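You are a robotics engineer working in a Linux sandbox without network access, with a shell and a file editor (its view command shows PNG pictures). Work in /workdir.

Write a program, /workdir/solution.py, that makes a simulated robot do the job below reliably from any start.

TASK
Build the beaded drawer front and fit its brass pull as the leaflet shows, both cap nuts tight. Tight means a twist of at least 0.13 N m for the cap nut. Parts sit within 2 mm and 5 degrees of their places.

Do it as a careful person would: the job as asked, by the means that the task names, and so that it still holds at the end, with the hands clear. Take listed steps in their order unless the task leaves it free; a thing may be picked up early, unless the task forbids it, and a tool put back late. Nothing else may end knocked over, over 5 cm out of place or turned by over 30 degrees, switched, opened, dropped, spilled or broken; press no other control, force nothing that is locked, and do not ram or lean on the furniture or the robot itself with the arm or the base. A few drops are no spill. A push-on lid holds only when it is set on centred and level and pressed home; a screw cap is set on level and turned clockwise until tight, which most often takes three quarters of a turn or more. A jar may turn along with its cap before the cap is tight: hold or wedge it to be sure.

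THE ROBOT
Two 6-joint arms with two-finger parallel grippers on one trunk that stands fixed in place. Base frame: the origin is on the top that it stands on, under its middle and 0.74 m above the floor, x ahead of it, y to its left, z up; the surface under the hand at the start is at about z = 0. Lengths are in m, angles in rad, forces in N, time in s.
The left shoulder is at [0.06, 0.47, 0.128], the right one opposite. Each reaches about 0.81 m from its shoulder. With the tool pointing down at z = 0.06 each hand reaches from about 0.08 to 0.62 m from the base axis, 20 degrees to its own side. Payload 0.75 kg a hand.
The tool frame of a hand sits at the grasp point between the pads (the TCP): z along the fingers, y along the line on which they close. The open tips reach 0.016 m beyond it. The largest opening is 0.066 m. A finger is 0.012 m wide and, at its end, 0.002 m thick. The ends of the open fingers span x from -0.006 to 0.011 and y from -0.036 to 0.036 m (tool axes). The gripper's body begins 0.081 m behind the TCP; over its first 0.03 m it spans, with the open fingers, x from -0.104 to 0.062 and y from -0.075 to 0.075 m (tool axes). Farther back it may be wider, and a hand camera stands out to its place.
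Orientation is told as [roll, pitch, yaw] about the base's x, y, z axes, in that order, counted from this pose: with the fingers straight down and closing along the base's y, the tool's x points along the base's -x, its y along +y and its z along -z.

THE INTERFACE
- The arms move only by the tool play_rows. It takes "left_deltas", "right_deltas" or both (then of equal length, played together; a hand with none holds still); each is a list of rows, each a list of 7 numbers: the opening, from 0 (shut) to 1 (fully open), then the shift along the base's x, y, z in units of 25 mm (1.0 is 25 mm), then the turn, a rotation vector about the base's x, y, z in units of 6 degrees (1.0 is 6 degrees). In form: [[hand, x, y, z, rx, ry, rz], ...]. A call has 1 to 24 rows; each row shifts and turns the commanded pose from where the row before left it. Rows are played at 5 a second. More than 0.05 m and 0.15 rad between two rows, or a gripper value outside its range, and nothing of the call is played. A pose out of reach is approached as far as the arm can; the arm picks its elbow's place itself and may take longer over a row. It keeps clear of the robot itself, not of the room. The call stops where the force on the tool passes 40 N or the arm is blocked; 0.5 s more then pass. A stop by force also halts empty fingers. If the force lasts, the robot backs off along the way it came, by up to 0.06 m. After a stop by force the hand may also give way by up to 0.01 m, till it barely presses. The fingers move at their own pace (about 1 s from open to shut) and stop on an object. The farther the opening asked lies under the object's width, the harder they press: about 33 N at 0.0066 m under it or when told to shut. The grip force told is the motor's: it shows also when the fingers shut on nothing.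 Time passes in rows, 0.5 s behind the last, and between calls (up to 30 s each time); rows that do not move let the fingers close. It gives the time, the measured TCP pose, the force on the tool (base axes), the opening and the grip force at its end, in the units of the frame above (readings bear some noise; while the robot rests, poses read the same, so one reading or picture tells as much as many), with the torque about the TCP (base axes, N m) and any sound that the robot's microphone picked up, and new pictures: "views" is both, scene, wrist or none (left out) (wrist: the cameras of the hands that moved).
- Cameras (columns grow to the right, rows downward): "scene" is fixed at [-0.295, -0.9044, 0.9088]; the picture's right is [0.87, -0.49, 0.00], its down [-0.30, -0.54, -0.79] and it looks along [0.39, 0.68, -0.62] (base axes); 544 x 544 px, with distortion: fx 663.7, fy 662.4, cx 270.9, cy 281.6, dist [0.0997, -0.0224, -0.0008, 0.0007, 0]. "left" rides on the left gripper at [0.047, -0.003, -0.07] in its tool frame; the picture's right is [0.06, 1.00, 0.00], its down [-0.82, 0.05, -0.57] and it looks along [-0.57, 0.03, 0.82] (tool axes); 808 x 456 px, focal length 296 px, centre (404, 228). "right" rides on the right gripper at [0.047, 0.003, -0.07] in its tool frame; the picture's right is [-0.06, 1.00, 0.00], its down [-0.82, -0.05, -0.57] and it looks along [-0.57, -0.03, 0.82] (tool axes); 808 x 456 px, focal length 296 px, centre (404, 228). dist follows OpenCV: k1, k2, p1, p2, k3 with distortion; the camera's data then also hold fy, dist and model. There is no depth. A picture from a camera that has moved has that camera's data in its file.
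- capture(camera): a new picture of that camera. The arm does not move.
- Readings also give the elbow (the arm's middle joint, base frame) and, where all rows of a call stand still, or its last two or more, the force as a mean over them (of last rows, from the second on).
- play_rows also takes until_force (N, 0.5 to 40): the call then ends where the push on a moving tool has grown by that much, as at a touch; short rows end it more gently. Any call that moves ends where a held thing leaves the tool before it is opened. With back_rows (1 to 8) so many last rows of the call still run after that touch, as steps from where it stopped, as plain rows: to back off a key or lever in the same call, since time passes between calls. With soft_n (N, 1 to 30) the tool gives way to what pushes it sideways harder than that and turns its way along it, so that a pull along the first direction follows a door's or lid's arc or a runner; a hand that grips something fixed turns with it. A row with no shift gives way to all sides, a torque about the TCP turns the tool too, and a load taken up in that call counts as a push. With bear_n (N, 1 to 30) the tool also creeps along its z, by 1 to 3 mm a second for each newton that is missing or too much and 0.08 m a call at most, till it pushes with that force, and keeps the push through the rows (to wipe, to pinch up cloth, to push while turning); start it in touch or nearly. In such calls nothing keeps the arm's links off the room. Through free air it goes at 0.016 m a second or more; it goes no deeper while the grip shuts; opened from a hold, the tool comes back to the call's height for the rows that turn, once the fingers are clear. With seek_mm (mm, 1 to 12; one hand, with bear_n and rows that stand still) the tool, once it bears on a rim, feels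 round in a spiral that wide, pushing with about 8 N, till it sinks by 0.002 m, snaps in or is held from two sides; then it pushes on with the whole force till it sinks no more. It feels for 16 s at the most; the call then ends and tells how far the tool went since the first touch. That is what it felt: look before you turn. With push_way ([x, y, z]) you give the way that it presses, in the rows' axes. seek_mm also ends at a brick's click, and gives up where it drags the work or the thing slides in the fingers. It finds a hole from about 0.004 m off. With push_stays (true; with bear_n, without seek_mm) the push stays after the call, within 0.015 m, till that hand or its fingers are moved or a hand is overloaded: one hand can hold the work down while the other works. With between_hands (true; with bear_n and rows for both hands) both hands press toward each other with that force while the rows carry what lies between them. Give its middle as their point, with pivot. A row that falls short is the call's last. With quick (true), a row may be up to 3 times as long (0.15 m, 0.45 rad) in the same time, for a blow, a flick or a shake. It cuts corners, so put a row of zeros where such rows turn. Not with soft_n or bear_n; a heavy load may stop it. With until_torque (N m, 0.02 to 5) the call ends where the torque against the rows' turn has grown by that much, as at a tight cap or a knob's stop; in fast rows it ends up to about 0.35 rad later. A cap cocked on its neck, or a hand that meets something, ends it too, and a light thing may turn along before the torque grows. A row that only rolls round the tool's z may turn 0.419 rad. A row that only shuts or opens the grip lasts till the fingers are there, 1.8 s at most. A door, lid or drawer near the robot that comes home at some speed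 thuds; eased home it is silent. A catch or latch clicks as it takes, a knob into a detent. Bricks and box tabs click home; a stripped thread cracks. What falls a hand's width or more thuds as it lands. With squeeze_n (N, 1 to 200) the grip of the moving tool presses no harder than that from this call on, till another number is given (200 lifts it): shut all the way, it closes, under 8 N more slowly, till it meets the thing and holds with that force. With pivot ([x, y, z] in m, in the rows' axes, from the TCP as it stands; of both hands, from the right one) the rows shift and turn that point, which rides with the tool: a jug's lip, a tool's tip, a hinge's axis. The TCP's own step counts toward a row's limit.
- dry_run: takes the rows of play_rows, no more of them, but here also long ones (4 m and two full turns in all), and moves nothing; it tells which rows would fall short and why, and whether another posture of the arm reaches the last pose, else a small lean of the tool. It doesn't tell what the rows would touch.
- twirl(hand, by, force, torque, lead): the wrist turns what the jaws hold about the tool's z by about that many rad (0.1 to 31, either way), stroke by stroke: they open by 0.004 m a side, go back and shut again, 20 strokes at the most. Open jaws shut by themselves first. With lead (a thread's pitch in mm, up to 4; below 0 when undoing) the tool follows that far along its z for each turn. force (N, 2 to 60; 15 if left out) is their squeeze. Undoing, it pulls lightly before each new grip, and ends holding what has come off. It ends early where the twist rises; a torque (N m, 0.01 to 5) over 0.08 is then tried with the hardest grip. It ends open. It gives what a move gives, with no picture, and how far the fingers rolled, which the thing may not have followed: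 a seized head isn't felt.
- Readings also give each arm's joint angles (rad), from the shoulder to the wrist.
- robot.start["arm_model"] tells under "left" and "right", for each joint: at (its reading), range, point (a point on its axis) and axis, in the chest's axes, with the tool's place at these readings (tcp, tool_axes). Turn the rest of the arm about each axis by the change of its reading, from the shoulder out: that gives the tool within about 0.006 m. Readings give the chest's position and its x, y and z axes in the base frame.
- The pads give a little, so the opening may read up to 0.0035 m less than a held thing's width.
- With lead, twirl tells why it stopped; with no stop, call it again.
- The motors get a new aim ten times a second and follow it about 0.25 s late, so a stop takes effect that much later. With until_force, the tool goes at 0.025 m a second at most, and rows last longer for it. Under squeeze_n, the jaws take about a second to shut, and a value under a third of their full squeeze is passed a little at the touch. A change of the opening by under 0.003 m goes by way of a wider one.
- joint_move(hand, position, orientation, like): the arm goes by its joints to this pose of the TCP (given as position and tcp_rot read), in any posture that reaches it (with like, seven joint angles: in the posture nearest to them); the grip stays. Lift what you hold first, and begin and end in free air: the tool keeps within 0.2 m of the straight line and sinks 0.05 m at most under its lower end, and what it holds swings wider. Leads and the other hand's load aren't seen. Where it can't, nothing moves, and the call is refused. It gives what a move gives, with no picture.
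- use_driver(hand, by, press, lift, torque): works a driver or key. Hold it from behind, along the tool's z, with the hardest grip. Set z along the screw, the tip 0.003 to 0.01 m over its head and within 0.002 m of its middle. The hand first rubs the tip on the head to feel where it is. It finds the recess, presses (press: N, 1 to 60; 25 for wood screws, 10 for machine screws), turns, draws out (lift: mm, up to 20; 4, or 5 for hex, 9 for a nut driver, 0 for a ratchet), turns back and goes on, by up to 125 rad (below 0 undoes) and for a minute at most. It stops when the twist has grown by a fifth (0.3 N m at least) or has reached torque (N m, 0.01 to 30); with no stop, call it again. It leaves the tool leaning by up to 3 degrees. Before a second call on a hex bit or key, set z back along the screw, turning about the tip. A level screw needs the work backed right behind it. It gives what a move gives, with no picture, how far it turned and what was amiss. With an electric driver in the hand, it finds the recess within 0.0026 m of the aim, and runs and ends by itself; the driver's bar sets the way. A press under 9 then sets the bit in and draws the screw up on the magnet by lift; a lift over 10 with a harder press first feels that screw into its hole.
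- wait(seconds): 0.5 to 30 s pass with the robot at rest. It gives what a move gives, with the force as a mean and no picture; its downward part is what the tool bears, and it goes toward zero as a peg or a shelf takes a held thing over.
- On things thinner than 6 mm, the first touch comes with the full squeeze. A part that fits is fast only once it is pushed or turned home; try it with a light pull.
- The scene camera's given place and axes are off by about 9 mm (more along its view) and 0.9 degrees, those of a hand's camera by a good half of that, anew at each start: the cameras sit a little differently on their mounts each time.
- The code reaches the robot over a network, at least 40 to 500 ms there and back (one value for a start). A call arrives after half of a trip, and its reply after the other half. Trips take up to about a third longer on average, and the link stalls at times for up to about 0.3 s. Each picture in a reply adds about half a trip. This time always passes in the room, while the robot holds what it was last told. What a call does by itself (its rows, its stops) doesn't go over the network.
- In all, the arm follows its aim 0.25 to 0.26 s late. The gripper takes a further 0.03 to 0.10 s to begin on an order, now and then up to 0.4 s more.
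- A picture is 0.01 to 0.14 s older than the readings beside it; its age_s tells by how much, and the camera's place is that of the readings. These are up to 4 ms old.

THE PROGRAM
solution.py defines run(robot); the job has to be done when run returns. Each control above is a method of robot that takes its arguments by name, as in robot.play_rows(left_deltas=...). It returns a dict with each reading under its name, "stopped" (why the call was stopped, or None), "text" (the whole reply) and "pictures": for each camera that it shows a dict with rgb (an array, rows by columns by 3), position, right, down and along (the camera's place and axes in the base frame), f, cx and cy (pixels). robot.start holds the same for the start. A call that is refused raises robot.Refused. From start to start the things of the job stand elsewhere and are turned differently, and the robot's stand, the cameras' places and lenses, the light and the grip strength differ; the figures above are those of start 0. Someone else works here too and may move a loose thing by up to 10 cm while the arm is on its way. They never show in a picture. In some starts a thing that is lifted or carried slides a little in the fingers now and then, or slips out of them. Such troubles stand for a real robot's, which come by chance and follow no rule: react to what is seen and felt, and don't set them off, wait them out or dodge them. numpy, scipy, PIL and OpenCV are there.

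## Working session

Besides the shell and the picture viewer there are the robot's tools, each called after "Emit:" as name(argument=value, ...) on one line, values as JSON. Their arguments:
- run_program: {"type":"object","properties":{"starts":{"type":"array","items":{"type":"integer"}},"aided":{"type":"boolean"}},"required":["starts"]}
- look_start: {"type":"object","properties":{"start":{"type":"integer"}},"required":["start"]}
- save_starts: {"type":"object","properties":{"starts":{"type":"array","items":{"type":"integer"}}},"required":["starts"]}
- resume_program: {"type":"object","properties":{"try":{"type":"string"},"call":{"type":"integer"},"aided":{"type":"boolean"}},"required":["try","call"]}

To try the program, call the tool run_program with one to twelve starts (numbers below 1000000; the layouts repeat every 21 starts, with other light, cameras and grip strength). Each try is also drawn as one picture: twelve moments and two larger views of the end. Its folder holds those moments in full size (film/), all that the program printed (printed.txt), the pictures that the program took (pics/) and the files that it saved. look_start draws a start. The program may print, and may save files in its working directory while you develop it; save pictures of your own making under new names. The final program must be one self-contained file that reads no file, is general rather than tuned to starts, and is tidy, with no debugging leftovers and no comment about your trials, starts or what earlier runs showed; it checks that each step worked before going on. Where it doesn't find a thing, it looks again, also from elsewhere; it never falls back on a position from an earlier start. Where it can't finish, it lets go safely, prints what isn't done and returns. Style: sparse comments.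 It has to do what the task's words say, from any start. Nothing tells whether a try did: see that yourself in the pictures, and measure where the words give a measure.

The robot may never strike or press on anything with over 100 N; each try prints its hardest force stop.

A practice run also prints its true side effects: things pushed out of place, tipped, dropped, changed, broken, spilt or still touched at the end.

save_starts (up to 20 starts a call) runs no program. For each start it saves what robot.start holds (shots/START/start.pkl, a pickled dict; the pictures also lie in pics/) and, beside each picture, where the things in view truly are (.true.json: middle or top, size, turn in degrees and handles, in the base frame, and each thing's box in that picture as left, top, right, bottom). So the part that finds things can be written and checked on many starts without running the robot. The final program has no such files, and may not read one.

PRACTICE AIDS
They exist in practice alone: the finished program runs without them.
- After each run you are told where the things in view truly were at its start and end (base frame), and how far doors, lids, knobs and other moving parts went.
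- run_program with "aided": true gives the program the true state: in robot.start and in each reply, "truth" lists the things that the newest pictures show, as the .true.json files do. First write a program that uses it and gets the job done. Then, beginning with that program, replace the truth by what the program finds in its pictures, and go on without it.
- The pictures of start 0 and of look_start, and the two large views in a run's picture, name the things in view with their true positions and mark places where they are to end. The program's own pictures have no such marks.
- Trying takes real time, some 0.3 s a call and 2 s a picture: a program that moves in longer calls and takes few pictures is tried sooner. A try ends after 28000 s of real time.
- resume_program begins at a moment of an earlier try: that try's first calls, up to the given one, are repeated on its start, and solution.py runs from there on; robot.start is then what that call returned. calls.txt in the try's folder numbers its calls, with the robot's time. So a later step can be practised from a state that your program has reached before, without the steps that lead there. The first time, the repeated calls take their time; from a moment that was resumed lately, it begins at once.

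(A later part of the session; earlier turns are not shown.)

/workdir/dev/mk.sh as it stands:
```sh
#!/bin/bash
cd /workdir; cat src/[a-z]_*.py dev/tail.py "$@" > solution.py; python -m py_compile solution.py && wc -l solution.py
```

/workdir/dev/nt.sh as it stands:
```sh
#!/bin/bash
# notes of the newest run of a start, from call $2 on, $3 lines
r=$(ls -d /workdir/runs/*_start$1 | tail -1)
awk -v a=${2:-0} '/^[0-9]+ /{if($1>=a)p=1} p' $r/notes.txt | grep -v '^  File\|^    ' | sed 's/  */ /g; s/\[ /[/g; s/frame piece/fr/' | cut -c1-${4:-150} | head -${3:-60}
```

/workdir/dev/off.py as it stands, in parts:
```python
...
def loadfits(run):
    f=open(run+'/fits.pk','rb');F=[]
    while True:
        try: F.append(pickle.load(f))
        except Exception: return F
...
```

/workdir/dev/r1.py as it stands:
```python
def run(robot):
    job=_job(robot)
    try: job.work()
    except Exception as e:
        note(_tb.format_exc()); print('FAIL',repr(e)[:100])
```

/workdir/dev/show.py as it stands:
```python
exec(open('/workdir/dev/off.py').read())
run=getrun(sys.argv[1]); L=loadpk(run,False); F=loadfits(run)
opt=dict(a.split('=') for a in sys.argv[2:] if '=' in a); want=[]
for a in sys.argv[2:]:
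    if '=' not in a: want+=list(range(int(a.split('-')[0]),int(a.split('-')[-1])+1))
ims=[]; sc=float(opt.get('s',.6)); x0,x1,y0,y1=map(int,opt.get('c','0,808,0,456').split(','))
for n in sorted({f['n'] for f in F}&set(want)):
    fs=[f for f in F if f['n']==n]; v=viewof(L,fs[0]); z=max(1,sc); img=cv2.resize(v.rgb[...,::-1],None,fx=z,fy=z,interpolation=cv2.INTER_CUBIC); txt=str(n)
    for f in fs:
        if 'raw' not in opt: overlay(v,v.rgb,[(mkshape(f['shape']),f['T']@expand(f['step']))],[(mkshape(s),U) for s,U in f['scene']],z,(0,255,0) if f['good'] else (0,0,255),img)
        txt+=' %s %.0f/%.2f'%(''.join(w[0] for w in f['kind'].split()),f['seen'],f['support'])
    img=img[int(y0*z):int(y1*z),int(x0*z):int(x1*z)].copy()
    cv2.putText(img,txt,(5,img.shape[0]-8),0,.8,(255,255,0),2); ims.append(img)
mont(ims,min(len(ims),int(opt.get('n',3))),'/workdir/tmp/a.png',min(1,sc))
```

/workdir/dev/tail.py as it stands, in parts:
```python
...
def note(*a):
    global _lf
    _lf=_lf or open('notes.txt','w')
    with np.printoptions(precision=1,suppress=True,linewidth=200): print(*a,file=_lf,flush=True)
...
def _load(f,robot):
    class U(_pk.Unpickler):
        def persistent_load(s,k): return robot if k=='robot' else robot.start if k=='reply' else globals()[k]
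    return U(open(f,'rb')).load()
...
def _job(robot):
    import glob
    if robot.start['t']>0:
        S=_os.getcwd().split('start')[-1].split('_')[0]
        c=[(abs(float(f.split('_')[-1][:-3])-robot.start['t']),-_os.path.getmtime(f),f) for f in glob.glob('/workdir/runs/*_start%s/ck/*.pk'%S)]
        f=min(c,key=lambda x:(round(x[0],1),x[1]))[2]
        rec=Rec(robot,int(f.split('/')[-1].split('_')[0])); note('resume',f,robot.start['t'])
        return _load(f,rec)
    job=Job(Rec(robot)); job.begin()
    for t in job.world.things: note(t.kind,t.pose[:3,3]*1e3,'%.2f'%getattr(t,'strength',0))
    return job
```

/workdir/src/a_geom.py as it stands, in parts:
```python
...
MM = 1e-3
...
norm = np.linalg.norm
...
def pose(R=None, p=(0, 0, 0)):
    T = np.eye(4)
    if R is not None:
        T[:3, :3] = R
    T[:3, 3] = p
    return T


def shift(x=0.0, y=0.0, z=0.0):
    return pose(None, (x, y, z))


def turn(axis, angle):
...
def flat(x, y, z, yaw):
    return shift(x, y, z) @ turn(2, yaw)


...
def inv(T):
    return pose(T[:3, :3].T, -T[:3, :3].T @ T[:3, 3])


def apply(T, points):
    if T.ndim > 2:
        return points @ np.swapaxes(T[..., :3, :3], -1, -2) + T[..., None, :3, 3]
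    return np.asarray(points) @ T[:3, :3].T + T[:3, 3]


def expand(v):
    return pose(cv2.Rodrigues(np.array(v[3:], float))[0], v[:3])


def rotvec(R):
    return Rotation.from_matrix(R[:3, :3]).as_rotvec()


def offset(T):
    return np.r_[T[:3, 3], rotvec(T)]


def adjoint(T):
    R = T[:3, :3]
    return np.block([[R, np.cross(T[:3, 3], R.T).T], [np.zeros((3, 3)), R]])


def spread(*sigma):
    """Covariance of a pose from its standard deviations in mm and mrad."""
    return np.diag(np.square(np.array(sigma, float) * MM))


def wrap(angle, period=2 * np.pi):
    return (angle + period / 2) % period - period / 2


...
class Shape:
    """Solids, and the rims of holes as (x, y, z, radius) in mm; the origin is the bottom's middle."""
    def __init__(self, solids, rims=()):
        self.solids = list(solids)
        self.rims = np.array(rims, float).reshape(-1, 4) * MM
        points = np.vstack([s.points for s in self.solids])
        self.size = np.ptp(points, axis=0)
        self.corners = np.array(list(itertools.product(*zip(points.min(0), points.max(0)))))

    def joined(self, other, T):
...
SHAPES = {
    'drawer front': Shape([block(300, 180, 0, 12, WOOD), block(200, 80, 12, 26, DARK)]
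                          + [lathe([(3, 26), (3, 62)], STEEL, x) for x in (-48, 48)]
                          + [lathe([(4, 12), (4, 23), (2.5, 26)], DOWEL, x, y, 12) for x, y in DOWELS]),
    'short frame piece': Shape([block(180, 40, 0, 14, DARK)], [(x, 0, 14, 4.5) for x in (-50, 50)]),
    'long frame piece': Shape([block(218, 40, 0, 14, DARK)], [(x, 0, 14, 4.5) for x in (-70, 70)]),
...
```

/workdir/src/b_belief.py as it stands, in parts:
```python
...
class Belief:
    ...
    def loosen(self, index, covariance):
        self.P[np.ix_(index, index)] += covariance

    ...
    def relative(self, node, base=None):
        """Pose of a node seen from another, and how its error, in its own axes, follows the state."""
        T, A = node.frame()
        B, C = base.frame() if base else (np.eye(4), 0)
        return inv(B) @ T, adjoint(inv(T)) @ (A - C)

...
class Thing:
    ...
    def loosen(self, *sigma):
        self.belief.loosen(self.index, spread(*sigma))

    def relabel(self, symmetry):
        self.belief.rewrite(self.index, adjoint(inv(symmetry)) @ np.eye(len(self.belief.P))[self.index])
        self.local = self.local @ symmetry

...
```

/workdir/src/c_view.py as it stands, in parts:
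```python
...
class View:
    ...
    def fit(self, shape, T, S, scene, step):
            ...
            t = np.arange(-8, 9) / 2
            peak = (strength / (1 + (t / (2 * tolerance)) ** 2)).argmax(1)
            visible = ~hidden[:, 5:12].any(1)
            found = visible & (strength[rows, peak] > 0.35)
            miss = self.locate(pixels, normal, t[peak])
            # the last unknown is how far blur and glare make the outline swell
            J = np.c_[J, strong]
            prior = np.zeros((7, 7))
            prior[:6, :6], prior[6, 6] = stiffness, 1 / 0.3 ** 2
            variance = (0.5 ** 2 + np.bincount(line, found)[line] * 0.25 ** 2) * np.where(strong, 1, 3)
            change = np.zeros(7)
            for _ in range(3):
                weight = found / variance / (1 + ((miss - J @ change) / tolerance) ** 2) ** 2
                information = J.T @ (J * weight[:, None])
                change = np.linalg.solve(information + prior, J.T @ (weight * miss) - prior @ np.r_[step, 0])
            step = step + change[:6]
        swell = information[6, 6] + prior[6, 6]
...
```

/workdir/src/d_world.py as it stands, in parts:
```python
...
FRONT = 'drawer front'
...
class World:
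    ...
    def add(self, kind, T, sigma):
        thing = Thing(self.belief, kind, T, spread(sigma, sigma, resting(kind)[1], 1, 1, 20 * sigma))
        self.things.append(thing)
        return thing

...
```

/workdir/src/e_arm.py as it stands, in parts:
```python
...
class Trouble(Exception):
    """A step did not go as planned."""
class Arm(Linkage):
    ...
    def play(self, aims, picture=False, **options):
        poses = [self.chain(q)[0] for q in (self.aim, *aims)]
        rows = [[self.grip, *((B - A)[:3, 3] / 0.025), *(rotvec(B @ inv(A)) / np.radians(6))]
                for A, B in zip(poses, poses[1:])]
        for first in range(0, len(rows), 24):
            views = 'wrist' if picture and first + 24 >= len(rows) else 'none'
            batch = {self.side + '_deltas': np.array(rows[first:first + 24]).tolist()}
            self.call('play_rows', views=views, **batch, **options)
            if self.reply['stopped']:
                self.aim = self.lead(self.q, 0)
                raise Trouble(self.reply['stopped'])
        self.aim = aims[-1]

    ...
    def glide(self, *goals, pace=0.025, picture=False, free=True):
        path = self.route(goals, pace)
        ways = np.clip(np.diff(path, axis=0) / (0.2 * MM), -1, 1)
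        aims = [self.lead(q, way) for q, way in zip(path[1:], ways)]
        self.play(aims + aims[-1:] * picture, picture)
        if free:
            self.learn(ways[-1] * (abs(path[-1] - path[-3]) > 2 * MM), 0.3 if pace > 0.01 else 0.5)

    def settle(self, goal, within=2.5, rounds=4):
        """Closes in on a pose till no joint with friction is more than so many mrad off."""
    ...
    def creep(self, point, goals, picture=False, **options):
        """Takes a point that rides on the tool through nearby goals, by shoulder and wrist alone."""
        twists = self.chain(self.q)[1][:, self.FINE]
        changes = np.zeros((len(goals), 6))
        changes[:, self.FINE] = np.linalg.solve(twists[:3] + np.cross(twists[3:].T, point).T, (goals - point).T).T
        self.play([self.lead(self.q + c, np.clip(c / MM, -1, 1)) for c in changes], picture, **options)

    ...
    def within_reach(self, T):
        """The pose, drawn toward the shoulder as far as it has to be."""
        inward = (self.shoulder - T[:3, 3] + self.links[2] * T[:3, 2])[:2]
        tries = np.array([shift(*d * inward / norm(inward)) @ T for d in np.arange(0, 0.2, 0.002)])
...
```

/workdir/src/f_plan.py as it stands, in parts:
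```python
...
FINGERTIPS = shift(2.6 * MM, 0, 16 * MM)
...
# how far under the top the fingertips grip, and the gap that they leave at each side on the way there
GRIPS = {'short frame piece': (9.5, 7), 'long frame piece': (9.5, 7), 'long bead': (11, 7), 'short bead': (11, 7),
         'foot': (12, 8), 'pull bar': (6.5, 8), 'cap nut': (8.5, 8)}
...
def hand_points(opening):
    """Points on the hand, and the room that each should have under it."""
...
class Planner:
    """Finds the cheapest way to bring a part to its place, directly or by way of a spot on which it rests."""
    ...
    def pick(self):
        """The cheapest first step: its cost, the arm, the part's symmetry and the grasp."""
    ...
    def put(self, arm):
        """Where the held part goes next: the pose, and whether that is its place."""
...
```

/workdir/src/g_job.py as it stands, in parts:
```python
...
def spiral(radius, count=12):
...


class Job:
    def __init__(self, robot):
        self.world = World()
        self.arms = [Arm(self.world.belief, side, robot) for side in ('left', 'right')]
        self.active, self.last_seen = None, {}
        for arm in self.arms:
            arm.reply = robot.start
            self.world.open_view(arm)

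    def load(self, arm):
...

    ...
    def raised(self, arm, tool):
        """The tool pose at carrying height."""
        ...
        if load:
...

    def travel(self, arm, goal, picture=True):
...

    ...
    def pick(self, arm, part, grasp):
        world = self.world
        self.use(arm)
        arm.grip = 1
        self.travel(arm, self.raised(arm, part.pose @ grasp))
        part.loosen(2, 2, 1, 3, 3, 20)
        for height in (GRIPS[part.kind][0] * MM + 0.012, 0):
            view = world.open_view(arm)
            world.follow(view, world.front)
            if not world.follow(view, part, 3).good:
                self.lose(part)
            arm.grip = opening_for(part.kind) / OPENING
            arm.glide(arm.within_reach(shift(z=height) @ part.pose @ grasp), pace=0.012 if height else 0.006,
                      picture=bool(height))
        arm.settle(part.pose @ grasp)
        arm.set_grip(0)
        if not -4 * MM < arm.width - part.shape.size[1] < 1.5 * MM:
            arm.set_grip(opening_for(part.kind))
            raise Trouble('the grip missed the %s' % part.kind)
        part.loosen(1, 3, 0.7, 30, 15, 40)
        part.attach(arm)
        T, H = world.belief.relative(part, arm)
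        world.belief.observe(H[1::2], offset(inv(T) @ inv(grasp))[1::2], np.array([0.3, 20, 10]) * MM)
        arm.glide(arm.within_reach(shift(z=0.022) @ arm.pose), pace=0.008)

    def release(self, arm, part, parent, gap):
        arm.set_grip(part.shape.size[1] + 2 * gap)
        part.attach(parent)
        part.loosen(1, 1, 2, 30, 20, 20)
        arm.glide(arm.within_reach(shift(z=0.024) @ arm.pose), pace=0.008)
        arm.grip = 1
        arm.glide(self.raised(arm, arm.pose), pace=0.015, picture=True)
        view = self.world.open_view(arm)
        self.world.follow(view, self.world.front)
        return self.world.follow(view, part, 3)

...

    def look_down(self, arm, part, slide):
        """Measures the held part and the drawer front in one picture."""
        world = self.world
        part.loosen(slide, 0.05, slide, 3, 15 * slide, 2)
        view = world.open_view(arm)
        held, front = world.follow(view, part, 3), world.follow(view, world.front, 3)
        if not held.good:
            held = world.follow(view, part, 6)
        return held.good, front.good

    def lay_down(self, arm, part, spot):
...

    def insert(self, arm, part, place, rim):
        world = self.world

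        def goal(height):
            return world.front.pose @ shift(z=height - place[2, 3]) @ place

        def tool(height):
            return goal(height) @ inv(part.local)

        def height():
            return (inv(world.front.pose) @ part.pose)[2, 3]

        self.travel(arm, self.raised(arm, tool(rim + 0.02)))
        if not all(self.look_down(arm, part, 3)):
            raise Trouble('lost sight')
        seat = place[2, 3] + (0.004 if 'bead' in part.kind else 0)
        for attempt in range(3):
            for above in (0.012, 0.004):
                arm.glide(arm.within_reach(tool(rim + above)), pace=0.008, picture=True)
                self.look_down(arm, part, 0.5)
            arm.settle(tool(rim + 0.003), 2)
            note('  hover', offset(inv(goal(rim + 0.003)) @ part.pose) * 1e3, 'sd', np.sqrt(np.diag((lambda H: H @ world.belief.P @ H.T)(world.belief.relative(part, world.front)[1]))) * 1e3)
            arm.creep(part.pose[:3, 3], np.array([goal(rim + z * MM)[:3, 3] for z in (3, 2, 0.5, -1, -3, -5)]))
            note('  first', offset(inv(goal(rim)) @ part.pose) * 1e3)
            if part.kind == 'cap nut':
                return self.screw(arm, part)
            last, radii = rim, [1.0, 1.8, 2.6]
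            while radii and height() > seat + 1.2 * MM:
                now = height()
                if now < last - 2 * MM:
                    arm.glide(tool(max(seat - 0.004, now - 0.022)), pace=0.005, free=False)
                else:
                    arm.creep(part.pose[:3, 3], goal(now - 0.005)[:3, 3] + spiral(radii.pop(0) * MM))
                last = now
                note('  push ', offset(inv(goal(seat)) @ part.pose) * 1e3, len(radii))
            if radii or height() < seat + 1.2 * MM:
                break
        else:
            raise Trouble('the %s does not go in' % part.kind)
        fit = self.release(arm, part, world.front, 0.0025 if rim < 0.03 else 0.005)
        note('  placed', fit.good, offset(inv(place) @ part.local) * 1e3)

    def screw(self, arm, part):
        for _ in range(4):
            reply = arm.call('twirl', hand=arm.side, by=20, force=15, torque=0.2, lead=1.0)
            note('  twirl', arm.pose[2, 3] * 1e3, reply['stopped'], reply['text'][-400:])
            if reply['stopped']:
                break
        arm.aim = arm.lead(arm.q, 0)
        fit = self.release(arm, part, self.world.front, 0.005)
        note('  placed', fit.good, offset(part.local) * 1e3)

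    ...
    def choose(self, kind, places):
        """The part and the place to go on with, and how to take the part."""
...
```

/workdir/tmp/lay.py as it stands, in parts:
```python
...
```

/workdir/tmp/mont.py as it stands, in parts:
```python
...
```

View /workdir/tmp/a.png

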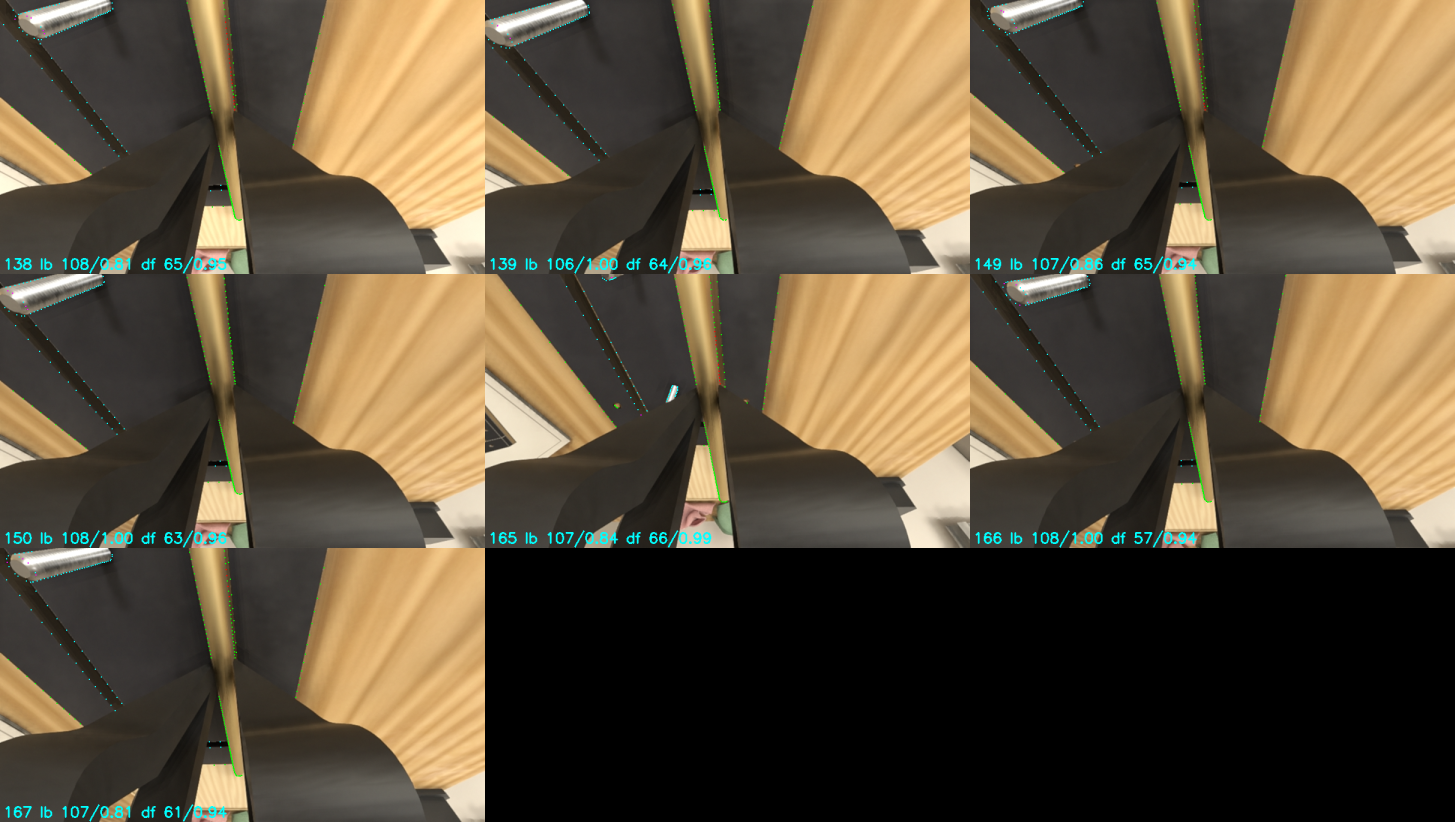

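```bash
cd /workdir && python - <<'E'
s=open('src/g_job.py').read()
a=s.index('    def insert('); b=s.index('    def screw(')
s=s[:a]+'''    def insert(self, arm, part, place, rim):
        world = self.world

        def goal(height, base=place):
            return world.front.pose @ shift(z=height - place[2, 3]) @ base

        def tool(height, base=place):
            return goal(height, base) @ inv(part.local)

        def height():
            return (inv(world.front.pose) @ part.pose)[2, 3]

        def hover(base, gap):
            for above in (0.008, 0):
                arm.glide(arm.within_reach(tool(rim + gap + above, base)), pace=0.008, picture=True)
                self.look_down(arm, part, 0.3)
            arm.settle(tool(rim + gap, base), 2)
            note('  hover', offset(inv(goal(rim + gap, base)) @ part.pose) * 1e3, 'sd', np.sqrt(np.diag((lambda H: H @ world.belief.P @ H.T)(world.belief.relative(part, world.front)[1]))) * 1e3)
            depths = np.r_[gap, np.arange(gap - MM, -0.0045, -1.5 * MM)]
            arm.creep(part.pose[:3, 3], np.array([goal(rim + z, base)[:3, 3] for z in depths]))
            note('  first', offset(inv(goal(rim, base)) @ part.pose) * 1e3)

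        def sink(base, floor):
            """Pushes on while the part yields, and feels round where it does not."""
            last, radii = rim, [2, 3, 4]
            while height() > floor + 1.2 * MM:
                now = height()
                if now < last - 1.8 * MM:
                    arm.glide(tool(max(floor - 0.004, now - 0.022), base), pace=0.005, free=False)
                elif radii:
                    arm.creep(part.pose[:3, 3], goal(now - 0.004, base)[:3, 3] + spiral(radii.pop(0) * MM))
                else:
                    return False
                last = now
                note('  push ', offset(inv(goal(floor, base)) @ part.pose) * 1e3, len(radii))
            return True

        def slide_in(way):
            """Dips one end of a long bead into the groove and pushes it along till the other drops."""
            hover(place @ shift(x=-8 * MM * way) @ turn(1, 0.04 * way), 0.008)
            if not sink(place @ shift(x=-8 * MM * way) @ turn(1, 0.04 * way), 0.0205):
                return False
            for x in np.arange(-5, 11, 3) * MM * way:
                arm.glide(tool(0.013, place @ shift(x=x) @ turn(1, 0.02 * way)), pace=0.002, free=False)
                note('  slide', offset(inv(goal(0.012)) @ part.pose) * 1e3)
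                if height() < 0.0165:
                    return True
            return False

        self.travel(arm, self.raised(arm, tool(rim + 0.02)))
        if not all(self.look_down(arm, part, 3)):
            raise Trouble('lost sight')
        for attempt in range(3):
            if part.kind == 'long bead':
                if slide_in(1 if attempt % 2 == 0 else -1):
                    break
            else:
                hover(place, 0.003)
                if part.kind == 'cap nut':
                    return self.screw(arm, part)
                if sink(place, place[2, 3] + (0.003 if 'bead' in part.kind else 0)):
                    break
            self.slacken(arm, part, 0.5, 50)
        else:
            raise Trouble('the %s does not go in' % part.kind)
        fit = self.release(arm, part, world.front, 0.0025 if rim < 0.03 else 0.005)
        note('  placed', fit.good, '%.2f' % fit.support, offset(inv(place) @ part.local) * 1e3)

'''+s[b:]
s=s.replace('''        part.loosen(slide, 0.05, slide, 3, 15 * slide, 2)
''','''        self.slacken(arm, part, slide, 10 * slide)
''')
s=s.replace('''        return held.good, front.good
''','''        if slide > 1 or not (held.good and front.good): note('  look', '%.2f %.2f' % (held.support, front.support), offset(inv(self.grasped) @ FINGERTIPS_INV(part)) * 1e3)
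        return held.good, front.good
''')
s=s.replace('''    def look_down(''','''    def slacken(self, arm, part, slide, swing):
        """Allows for a slide between the fingertips and a swing about them, in mm and mrad."""
        A = adjoint(inv(part.local) @ FINGERTIPS)
        self.world.belief.loosen(part.index, A @ spread(slide, 0.05, slide, 3, swing, 2) @ A.T)

    def look_down(''')
s=s.replace('''        arm.glide(arm.within_reach(shift(z=0.022) @ arm.pose), pace=0.008)
''','''        self.grasped = FINGERTIPS_INV(part)
        arm.glide(arm.within_reach(shift(z=0.022) @ arm.pose), pace=0.008)
''')
s=s.replace('''class Job:''','''def FINGERTIPS_INV(part):
    return inv(part.local) @ FINGERTIPS


class Job:''')
s=s.replace('''        part.loosen(1, 1, 2, 30, 20, 20)
''','''        part.loosen(3 if part.kind == 'long bead' else 1, 1, 3, 30, 30, 20)
''')
open('src/g_job.py','w').write(s)
s=open('src/f_plan.py').read()
s=s.replace("'long bead': (11, 7), 'short bead': (11, 7)","'long bead': (10, 7), 'short bead': (10, 7)")
open('src/f_plan.py','w').write(s)
s=open('src/c_view.py').read()
s=s.replace("prior[:6, :6], prior[6, 6] = stiffness, 1 / 0.3 ** 2","prior[:6, :6], prior[6, 6] = stiffness, 1 / shape.swell ** 2")
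open('src/c_view.py','w').write(s)
s=open('src/a_geom.py').read()
s=s.replace('''        self.size = np.ptp(points, axis=0)
''','''        self.size = np.ptp(points, axis=0)
        self.swell = 1.5 if self.size[1] < 0.01 else 0.3
''')
open('src/a_geom.py','w').write(s)
s=open('src/e_arm.py').read()
s=s.replace('''        rows = [[self.grip, *((B - A)[:3, 3] / 0.025), *(rotvec(B @ inv(A)) / np.radians(6))]
                for A, B in zip(poses, poses[1:])]
''','''        rows = []
        for A, B in zip(poses, poses[1:]):
            move, swing = (B - A)[:3, 3], rotvec(B @ inv(A))
            count = 1 + int(max(norm(move) / 0.048, norm(swing) / 0.145))
            rows += [[self.grip, *(move / 0.025 / count), *(swing / np.radians(6) / count)]] * count
''')
open('src/e_arm.py','w').write(s)
E
dev/mk.sh dev/r1.py; ls runs/010_start17/ck runs/010_start8/ck runs/010_start15/ck | tr '\n' ' '; grep -h 'pick long bead' runs/010*/notes.txt; python - <<'E'
s=open('/workdir/dev/tail.py').read()
s=s.replace("        return _load(f,rec)","""        job=_load(f,rec)
        for t in job.world.things: t.shape=Shape(t.shape.solids,t.shape.rims/MM) if t.kind==FRONT else SHAPES[t.kind]
        return job""")
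open('/workdir/dev/tail.py','w').write(s)
E
dev/mk.sh dev/r1.py
```

```text
1495 solution.py
runs/010_start15/ck: 122_292.10.pk 174_397.20.pk 213_461.10.pk 247_520.20.pk 27_87.20.pk 43_138.40.pk 66_179.50.pk 99_248.80.pk  runs/010_start17/ck: 116_304.10.pk 164_411.10.pk 203_485.40.pk 213_501.50.pk 255_591.00.pk 27_95.00.pk 49_161.00.pk 68_202.00.pk 97_264.50.pk  runs/010_start8/ck: 126_291.70.pk 173_384.30.pk 209_445.40.pk 244_506.30.pk 27_86.60.pk 52_144.60.pk 70_179.00.pk 86_211.90.pk 122 pick long bead right cost 1.1 [ 463.3 -169.8    4.3] tilt -20 x 0
116 pick long bead right cost 0.6 [ 378.6 -202.2    6.5] tilt 10 x 0
213 pick long bead left cost 0.0 [210.8  70.1  24.9] tilt 0 x 0
126 pick long bead right cost 0.4 [ 464.1 -256.6    5.8] tilt -10 x 0
1497 solution.py
```

Emit:
resume_program(try="010_start17", call=116)

```text
start 17: the program ran to its end; ended at 648 s after 183 calls; force stops 0; side effects: rail is still touched; bead long is still touched; picture: runs/011_start17/film.png
truly, at the start (base frame, m): drawer front middle [0.28, 0.095, 0.031], turned -90.0 degrees; short frame piece middle [0.05, 0.25, 0.007], turned 146.0 degrees; long frame piece middle [0.349, 0.398, 0.013], turned -90.0 degrees; long bead middle [0.418, -0.205, 0.017], turned -90.0 degrees; short bead middle [0.338, -0.145, 0.017], turned -90.0 degrees; pull foot middle [0.079, -0.176, 0.01], turned 120.0 degrees; short frame piece middle [0.279, 0.398, 0.013], turned -90.0 degrees; long frame piece middle [0.419, 0.398, 0.013], turned -90.0 degrees; long bead middle [0.378, -0.205, 0.017], turned -90.0 degrees; short bead middle [0.338, -0.265, 0.017], turned -90.0 degrees; pull foot middle [0.519, -0.203, 0.01], turned -110.0 degrees; pull bar middle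 [0.28, -0.205, 0.017], turned -90.0 degrees; cap nut middle [0.212, -0.233, 0.013], turned -90.0 degrees; cap nut middle [0.212, -0.293, 0.013], turned -90.0 degrees; bead board middle [0.31, -0.205, 0.007], turned -90.0 degrees; drawer front leaflet middle [0.586, 0.05, 0.133], turned -88.0 degrees
truly, at the end (base frame, m): drawer front middle [0.282, 0.101, 0.031], turned -90.0 degrees; short frame piece middle [0.283, 0.231, 0.019], turned 180.0 degrees; long frame piece middle [0.212, 0.101, 0.019], turned -90.0 degrees; long bead middle [0.418, -0.205, 0.017], turned -90.0 degrees; short bead middle [0.338, -0.145, 0.017], turned -90.0 degrees; pull foot middle [0.079, -0.176, 0.01], turned 120.0 degrees; short frame piece middle [0.282, -0.029, 0.019], turned 180.0 degrees; long frame piece middle [0.352, 0.1, 0.019], turned -90.0 degrees; long bead middle [0.238, 0.102, 0.03], turned 90.0 degrees; short bead middle [0.338, -0.265, 0.017], turned -90.0 degrees; pull foot middle [0.519, -0.203, 0.01], turned -110.0 degrees; pull bar middle [0.28, -0.205, 0.017], turned -90.0 degrees; cap nut middle [0.212, -0.233, 0.013], turned -90.0 degrees; cap nut middle [0.212, -0.293, 0.013], turned -90.0 degrees; frame board middle [0.314, 0.398, 0.005], turned -90.0 degrees; fingertip towel middle [0.23, 0.66, 0.023]
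FAIL Trouble('the long bead does not go in')
```

```bash
cd /workdir && dev/nt.sh 17 0 45; python dev/show.py 17 116-128 s=.6 n=3
```

```text
116 t 299 cpu 0 -----
116 pick long bead right cost 0.6 [378.6 -202.2 6.5] tilt 10 x 0
126 put True [234.8 96.8 12.1] w 7.9
 look 0.80 0.98 [-0.2 0.1 0.4 2. -3.8 -4.9]
 hover [1.3 -0.3 2. -1.4 -2.6 -4. ] sd [3.5 0.3 1.4 15.5 12.6 3.9]
 first [-1.8 0.6 -4.8 3.7 21.9 -3.2]
 slide [-5.3 -0.4 7. -0.4 13.3 0.1]
 slide [-1. -0.2 5.2 -1.9 10.3 -3.9]
 slide [1. 0. 5. -0. 11.4 -1.3]
 slide [2.4 -0.7 4.9 3.2 23.6 -2.6]
 slide [4.9 -1.4 5.1 2.3 25.6 -6.2]
 slide [6. -1.7 5. 3.1 26.6 -3.8]
 hover [0.4 0.6 0.7 1.1 -1.4 2.2] sd [3.5 0.3 1.3 15.6 11.9 3.6]
 first [0.9 0.1 2.1 0.6 3.6 4. ]
 push [-0.3 0. 4.9 2.8 12.8 2.7] 2
 push [0.3 0.2 -0.7 -1.3 0.5 0.7] 2
 slide [6.5 0.2 6.6 2. -32.1 -7.4]
 slide [2.2 0.4 5.3 1.4 -26.3 -5.7]
 slide [2.2 0.4 5.7 -2. -34.6 -5. ]
 slide [-0.8 1.2 5.3 -3.9 -38.9 -3.1]
 slide [-3.6 1.7 5.3 -2.4 -34.9 2.2]
 slide [-5.8 2. 5.6 -2.4 -36.9 0.8]
 hover [0.7 0.8 1.6 0.9 -3.4 1.5] sd [3.5 0.2 1.3 15.7 12. 3.6]
 first [0.7 -0.1 -1.1 0.1 5.6 1.2]
 push [-0.6 -0.4 -0.9 -1.9 16.4 4. ] 2
 slide [-5.8 -0.4 6.8 -1.4 21.4 2.9]
 slide [-2.9 -0.2 4.9 -2.1 17.4 2.8]
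 slide [-0.9 -1. 4.9 -2.1 19.4 1.3]
 slide [2.8 -1.7 4.9 1.1 19.7 -2.6]
 slide [4.7 -1.8 4.9 0.2 21.7 -6.2]
 slide [6.9 -2.6 4.8 2.2 20.9 -5.5]
168 TROUBLE the long bead does not go in
172 t 414 cpu 2 -----
172 put True [234.6 96.8 12.1] w 7.6
 look 0.93 0.85 [-1.4 0.1 0.5 4.1 -22.9 -2.2]
 hover [0.5 -0.4 0.5 -0.7 -3.9 0.2] sd [4.1 0.3 1.3 15.6 12.2 3.8]
 first [0.9 -0.1 -0.9 2.8 1.4 0.4]
 push [-0.5 -0.3 -0.1 3.2 10.5 -0.5] 2
 slide [-5. -0.6 7. -1.8 16.9 2.4]
 slide [-1.1 -0.7 6.9 -2.9 7.9 -0. ]
 slide [2.3 -1. 6.7 -3.5 4.9 -2. ]
 slide [5.4 -0.8 5.9 -1.6 7.1 -3.1]
 slide [5.6 -1. 5.2 -4.1 16. -3.9]
 slide [8.3 -1.7 5.2 -3.1 17. -5.3]
 hover [-0.4 -0.4 -0.1 2.2 2. -2.8] sd [4.1 0.3 1.3 15.8 11.6 3.7]
```

View /workdir/tmp/a.png

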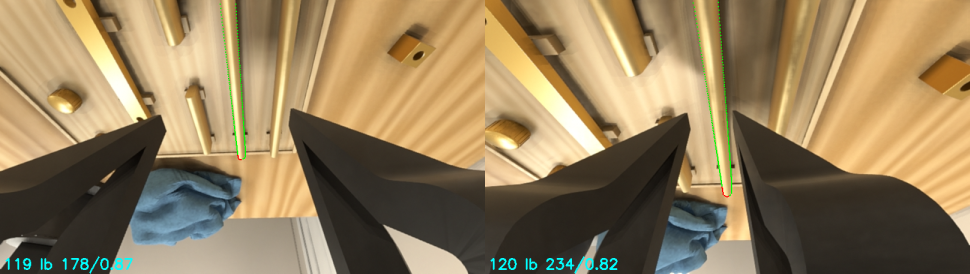

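```bash
cd /workdir && ls runs/011_start17/film runs/011_start17/pics | head -24 | tr '\n' ' '; python -c "
import cv2;i=cv2.imread('runs/011_start17/film.png');print(i.shape)"; python tmp/lay.py 17; python - <<'E'
import json,glob
seen=set()
for f in glob.glob('/workdir/shots/17/pics/*.true.json'):
    d=json.load(open(f))
    for t in d['things']:
        if t['name'] not in seen and ('bead' in t['name'] or 'front' in t['name'] or 'nut' in t['name']): seen.add(t['name']); print({k:v for k,v in t.items() if k not in('box','centre')})
E
```

```text
runs/011_start17/film: 00_0s.png 01_28s.png 02_58s.png 03_84s.png 04_131s.png 05_168s.png 06_222s.png 07_282s.png 08_353s.png 09_437s.png 10_539s.png 11_648s.png  runs/011_start17/pics: 147_left.json 147_left.png 150_right.json 150_right.png 152_right.json 152_right.png 162_right.json 162_right.png 163_right.json (1000, 1280, 3)
17 BB(310,-205,7;-90) nut(212,-293,13;-90) nut(212,-233,13;-90) DF(280,95,31;-90) leaf(586,50,133;-88) LB(378,-205,17;-90) LB(418,-205,17;-90) LF(349,398,13;-90) LF(419,398,13;-90) bar(280,-205,17;-90) ft(79,-176,10;120) ft(519,-203,10;-110) SB(338,-265,17;-90) SB(338,-145,17;-90) SF(50,250,7;146) SF(279,398,13;-90)
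{'name': 'drawer front', 'size': [0.3, 0.18, 0.062], 'yaw': -90.0, 'tilt': 0, 'foot_top_z': [0.0, 0.062]}
{'name': 'long bead', 'size': [0.218, 0.009, 0.022], 'yaw': -90.0, 'tilt': 0, 'foot_top_z': [0.006, 0.028]}
{'name': 'short bead', 'size': [0.079, 0.009, 0.022], 'yaw': -90.0, 'tilt': 0, 'foot_top_z': [0.006, 0.028]}
{'name': 'cap nut', 'size': [0.021, 0.021, 0.014], 'yaw': -90.0, 'tilt': 0, 'foot_top_z': [0.006, 0.021]}
{'name': 'bead board', 'size': [0.25, 0.28, 0.013], 'yaw': -90.0, 'tilt': 0, 'foot_top_z': [0.0, 0.013]}
{'name': 'drawer front leaflet', 'size': [0.42, 0.193, 0.265], 'yaw': -88.0, 'tilt': 0, 'foot_top_z': [0.0, 0.265]}
```

View /workdir/runs/011_start17/film.png

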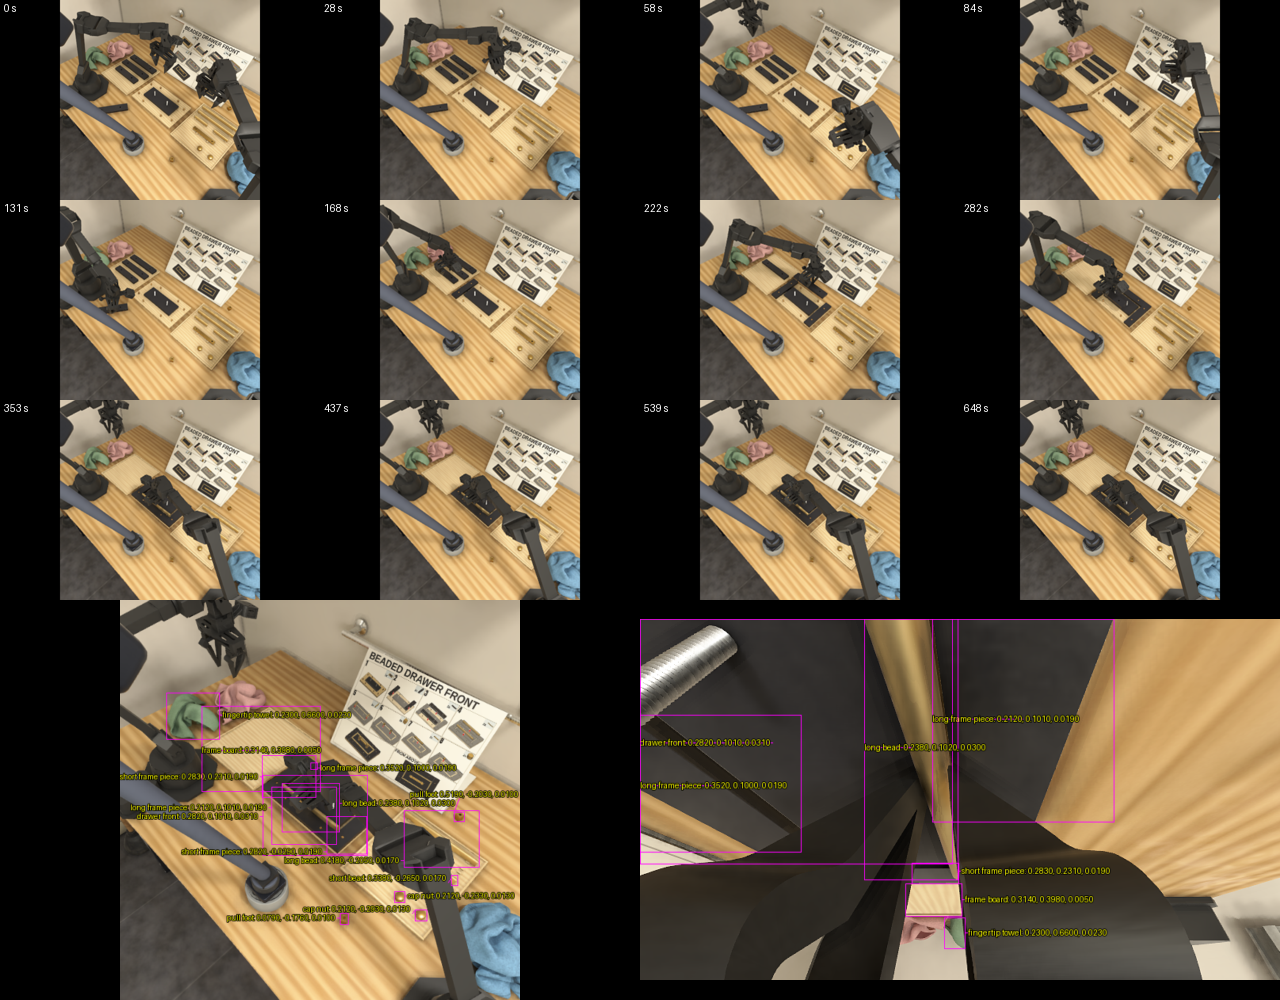

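```bash
cd /workdir && cat >> dev/tail.py <<'E'
def truth(job,arm,*names):
    arm.play([arm.aim],True)
    T=arm.reply.get('truth') or []
    T=T['things'] if isinstance(T,dict) else T
    df=next(t for t in T if t['name']=='drawer front'); B=inv(flat(*df['centre'][:2],0,np.radians(df['yaw'])))
    note('  TRUE',*[(t['name'][:7],(apply(B,t['centre'])*1e3).round(1).tolist(),round(float(wrap(t['yaw']-df['yaw'],180)),1),t.get('tilt'),t.get('foot_top_z')) for t in T if t['name'] in names and norm(apply(B,t['centre'])[:2])<.14])
E
cat > dev/r2.py <<'E'
def run(robot):
    job=_job(robot); W=job.world
    kind,places,rim=job.steps[0]
    part,j,(c,arm,sym,g)=job.choose(kind,places); part.relabel(sym); job.pick(arm,part,g)
    goal,final=Planner(W,job.arms,part,W.front.pose@places[j]).put(arm); place=inv(W.front.pose)@goal
    tool=lambda h,x=0,t=0: W.front.pose@shift(z=h-.012)@place@shift(x=x)@turn(1,t)@inv(part.local)
    def st(): note(offset(inv(W.front.pose@place)@part.pose)*1e3,arm.reply['right_ft_force']); truth(job,arm,'long bead')
    job.travel(arm,job.raised(arm,tool(.05))); job.look_down(arm,part,.5); st()
    arm.glide(tool(.034,-.004,.04),pace=.008,picture=True); job.look_down(arm,part,.3); arm.settle(tool(.034,-.004,.04),2); st()
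    for h,x,t in[(.018,-.004,.04),(.015,-.002,.03),(.014,.002,.02),(.014,.005,.02),(.008,.003,0),(0,.002,0),(-.01,.002,0)]:
        arm.glide(tool(h,x,t),pace=.002,free=False); st()
    job.release(arm,part,W.front,.0025); st()
E
dev/mk.sh dev/r2.py
```

```text
1510 solution.py
```

Emit:
resume_program(try="010_start17", call=116, aided=true)

```text
start 17: the program ran to its end; ended at 376 s after 36 calls; force stops 0; side effects: none; picture: runs/012_start17/film.png
truly, at the start (base frame, m): drawer front middle [0.28, 0.095, 0.031], turned -90.0 degrees; short frame piece middle [0.05, 0.25, 0.007], turned 146.0 degrees; long frame piece middle [0.349, 0.398, 0.013], turned -90.0 degrees; long bead middle [0.418, -0.205, 0.017], turned -90.0 degrees; short bead middle [0.338, -0.145, 0.017], turned -90.0 degrees; pull foot middle [0.079, -0.176, 0.01], turned 120.0 degrees; short frame piece middle [0.279, 0.398, 0.013], turned -90.0 degrees; long frame piece middle [0.419, 0.398, 0.013], turned -90.0 degrees; long bead middle [0.378, -0.205, 0.017], turned -90.0 degrees; short bead middle [0.338, -0.265, 0.017], turned -90.0 degrees; pull foot middle [0.519, -0.203, 0.01], turned -110.0 degrees; pull bar middle [0.28, -0.205, 0.017], turned -90.0 degrees; cap nut middle [0.212, -0.233, 0.013], turned -90.0 degrees; cap nut middle [0.212, -0.293, 0.013], turned -90.0 degrees; bead board middle [0.31, -0.205, 0.007], turned -90.0 degrees; drawer front leaflet middle [0.586, 0.05, 0.133], turned -88.0 degrees
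truly, at the end (base frame, m): drawer front middle [0.281, 0.096, 0.031], turned -90.0 degrees; short frame piece middle [0.281, 0.226, 0.019], turned 180.0 degrees; long frame piece middle [0.211, 0.096, 0.019], turned -90.0 degrees; long bead middle [0.418, -0.205, 0.017], turned -90.0 degrees; short bead middle [0.338, -0.145, 0.017], turned -90.0 degrees; pull foot middle [0.079, -0.176, 0.01], turned 120.0 degrees; short frame piece middle [0.28, -0.034, 0.019], turned -180.0 degrees; long frame piece middle [0.35, 0.096, 0.019], turned -90.0 degrees; long bead middle [0.236, 0.097, 0.023], turned 90.0 degrees; short bead middle [0.338, -0.265, 0.017], turned -90.0 degrees; pull foot middle [0.519, -0.203, 0.01], turned -110.0 degrees; pull bar middle [0.28, -0.205, 0.017], turned -90.0 degrees; cap nut middle [0.212, -0.233, 0.013], turned -90.0 degrees; cap nut middle [0.212, -0.293, 0.013], turned -90.0 degrees; frame board middle [0.314, 0.398, 0.005], turned -90.0 degrees; fingertip towel middle [0.23, 0.66, 0.023]
```

```bash
cd /workdir && cat $(ls -d runs/*_start17 | tail -1)/notes.txt | cut -c1-150
```

```text
resume /workdir/runs/011_start17/ck/116_298.70.pk 298.7
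[  0.1   1.8  77.5 -13.4  25.5 -15.3] [-4.7, -15.3, -2.9]
  TRUE ('long be', [0.0, -46.0, 99.0], -1.0, 1, [0.087, 0.111])
[-2.4 -0.7 23.3 -3.7 35.9 -0.5] [1.0, 2.5, 0.8]
  TRUE ('long be', [3.0, -44.0, 45.0], 0.0, 1, [0.032, 0.058])
[-4.7  0.7  8.9  0.6 39.2  2.8] [-0.6, -2.7, 6.4]
  TRUE ('long be', [5.0, -45.0, 30.0], 0.0, 4, [0.012, 0.048])
[-1.8 -0.   8.3 -2.  25.1 -3.4] [2.0, 7.6, 11.7]
  TRUE ('long be', [2.0, -44.0, 30.0], 0.0, 4, [0.012, 0.048])
[ 1.8  0.5  2.9 -0.1 22.1  3.8] [-4.8, -17.1, -0.3]
  TRUE ('long be', [-1.0, -45.0, 24.0], 0.0, 1, [0.012, 0.037])
[ 2.2  0.5  1.2  1.7 25.3  2.2] [-5.9, -22.0, 0.9]
  TRUE ('long be', [-2.0, -45.0, 23.0], 0.0, 0, [0.012, 0.034])
[ 2.6  0.3  1.3 -1.6  0.9  1.8] [3.4, 12.6, 6.6]
  TRUE ('long be', [-1.0, -45.0, 23.0], 0.0, 0, [0.012, 0.035])
[ 2.9  0.2  1.3 -2.9 -9.3  0.8] [-0.4, 2.6, 17.4]
  TRUE ('long be', [-1.0, -45.0, 23.0], 0.0, 0, [0.012, 0.035])
[  3.6  -0.    1.4  -7.  -20.7   2.3] [-4.6, -14.6, 20.9]
  TRUE ('long be', [-1.0, -45.0, 23.0], 0.0, 0, [0.012, 0.035])
[ 1.1 -0.2  0.6 -9.   4.4 -1.8] [0.9, 0.6, -4.2]
  TRUE ('long be', [-1.0, -45.0, 23.0], 0.0, 0, [0.012, 0.034])
```

```bash
cd /workdir && python - <<'E'
exec(open('/workdir/dev/off.py').read())
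for r in ('011_start17','012_start17'):
  for f in loadfits('runs/'+r):
    if f['held'] and f['n']<146: print(r[:3],f['n'],f['step']*1e3,'%.2f'%f['support'],offset(inv(f['mount']@f['T']@expand(f['step']))@FINGERTIPS)[:3]*1e3)
E
python dev/show.py 011_start17 130 s=4 c=280,460,0,400; cp tmp/a.png tmp/b.png;  python dev/show.py 011_start17 120 s=4 c=330,480,0,400; python tmp/mont.py tmp/a.png 2 .62 tmp/b.png tmp/a.png
```

```text
011 129 [-0.7 -0.1  0.3  2.9  2.6 -4.5] 0.80 [-0.2  0.1 10.5]
011 130 [-0.1 -0.  -0.  -1.  -1.7  0.5] 0.81 [-0.5  0.1 10.6]
011 131 [-0.   0.  -0.  -0.2 -0.6  0.6] 0.79 [-0.5  0.1 10.6]
011 143 [-0.2  0.1 -0.1  0.6 17.3 -0.2] 1.00 [-0.4  0.  10.7]
011 144 [-0.1 -0.   0.1 -0.1 -1.6 -0. ] 0.86 [-0.2  0.1 10.6]
012 127 [ 0.5  0.1 -1.6 -1.7 20.7 -8.5] 0.80 [-1.9 -0.1 14. ]
012 129 [-0.  -0.1 -0.1 -3.6 -0.8 -0. ] 0.80 [-2.3 -0.1 14.1]
```

View /workdir/tmp/a.png

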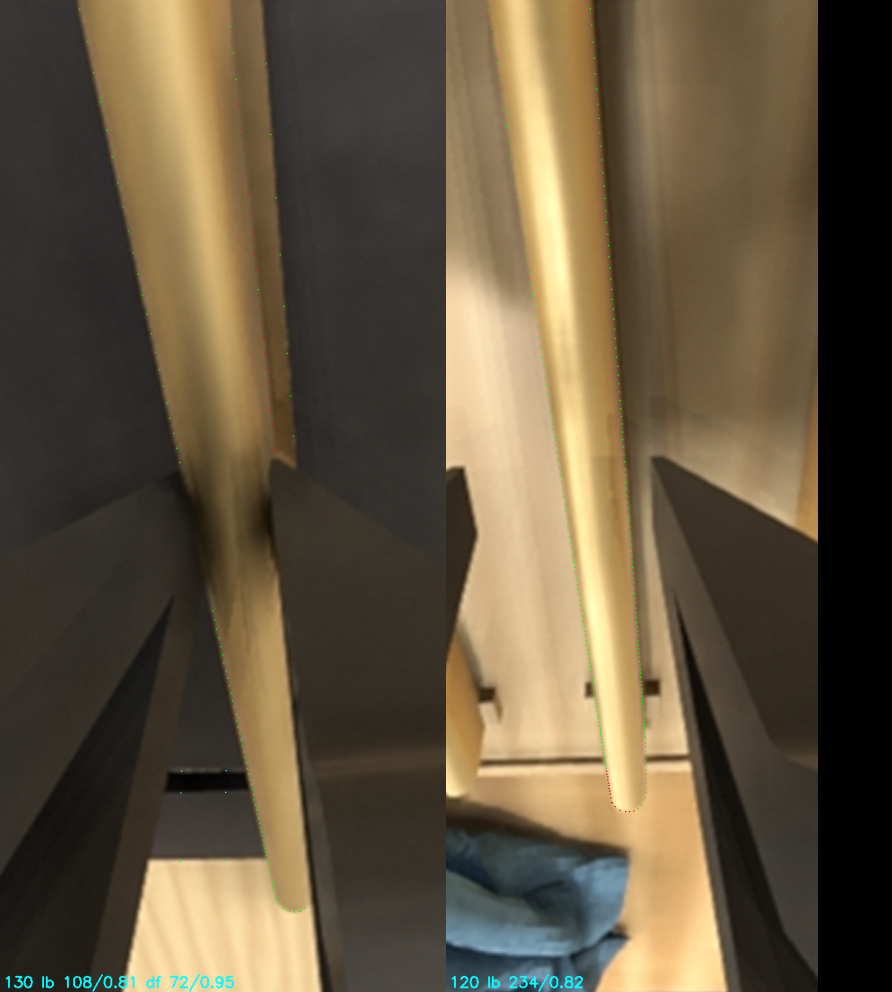

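```bash
cd /workdir && python - <<'E'
s=open('src/g_job.py').read()
s=s.replace('''        def hover(base, gap):''','''        def seat():
            """How low the part can go; on a bead the fingertips may meet the frame first."""
            tips = apply(inv(world.front.pose) @ arm.pose, hand_points(0)[0][:4])[:, 2].min()
            return max(place[2, 3], height() - tips + 0.027) if 'bead' in part.kind else place[2, 3]

        def hover(base, gap):''')
s=s.replace("if height() < 0.0165:","if height() < seat() + 1.5 * MM:")
s=s.replace("if sink(place, place[2, 3] + (0.003 if 'bead' in part.kind else 0)):","if sink(place, seat()):")
s=s.replace("note('  slide', offset(inv(goal(0.012)) @ part.pose) * 1e3)","note('  slide', offset(inv(goal(0.012)) @ part.pose) * 1e3, '%.1f' % (seat() * 1e3 - 12))")
s=s.replace("turn(1, 0.04 * way), 0.0205):","turn(1, 0.04 * way), 0.022):")
s=s.replace("arm.glide(tool(0.013, place @ shift(x=x)","arm.glide(tool(seat() - 0.002, place @ shift(x=x)")
s=s.replace("        arm.settle(part.pose @ grasp)\n","        arm.settle(part.pose @ grasp, 2)\n")
s=s.replace("        self.grasped = FINGERTIPS_INV(part)\n","        self.grasped = FINGERTIPS_INV(part)\n        note('  grasp', offset(inv(grasp @ FINGERTIPS) @ self.grasped) * 1e3)\n")
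open('src/g_job.py','w').write(s)
s=open('src/f_plan.py').read()
s=s.replace("'long bead': (10, 7), 'short bead': (10, 7)","'long bead': (9.5, 7), 'short bead': (9.5, 7)")
open('src/f_plan.py','w').write(s)
E
dev/mk.sh dev/r1.py
```

```text
1509 solution.py
```

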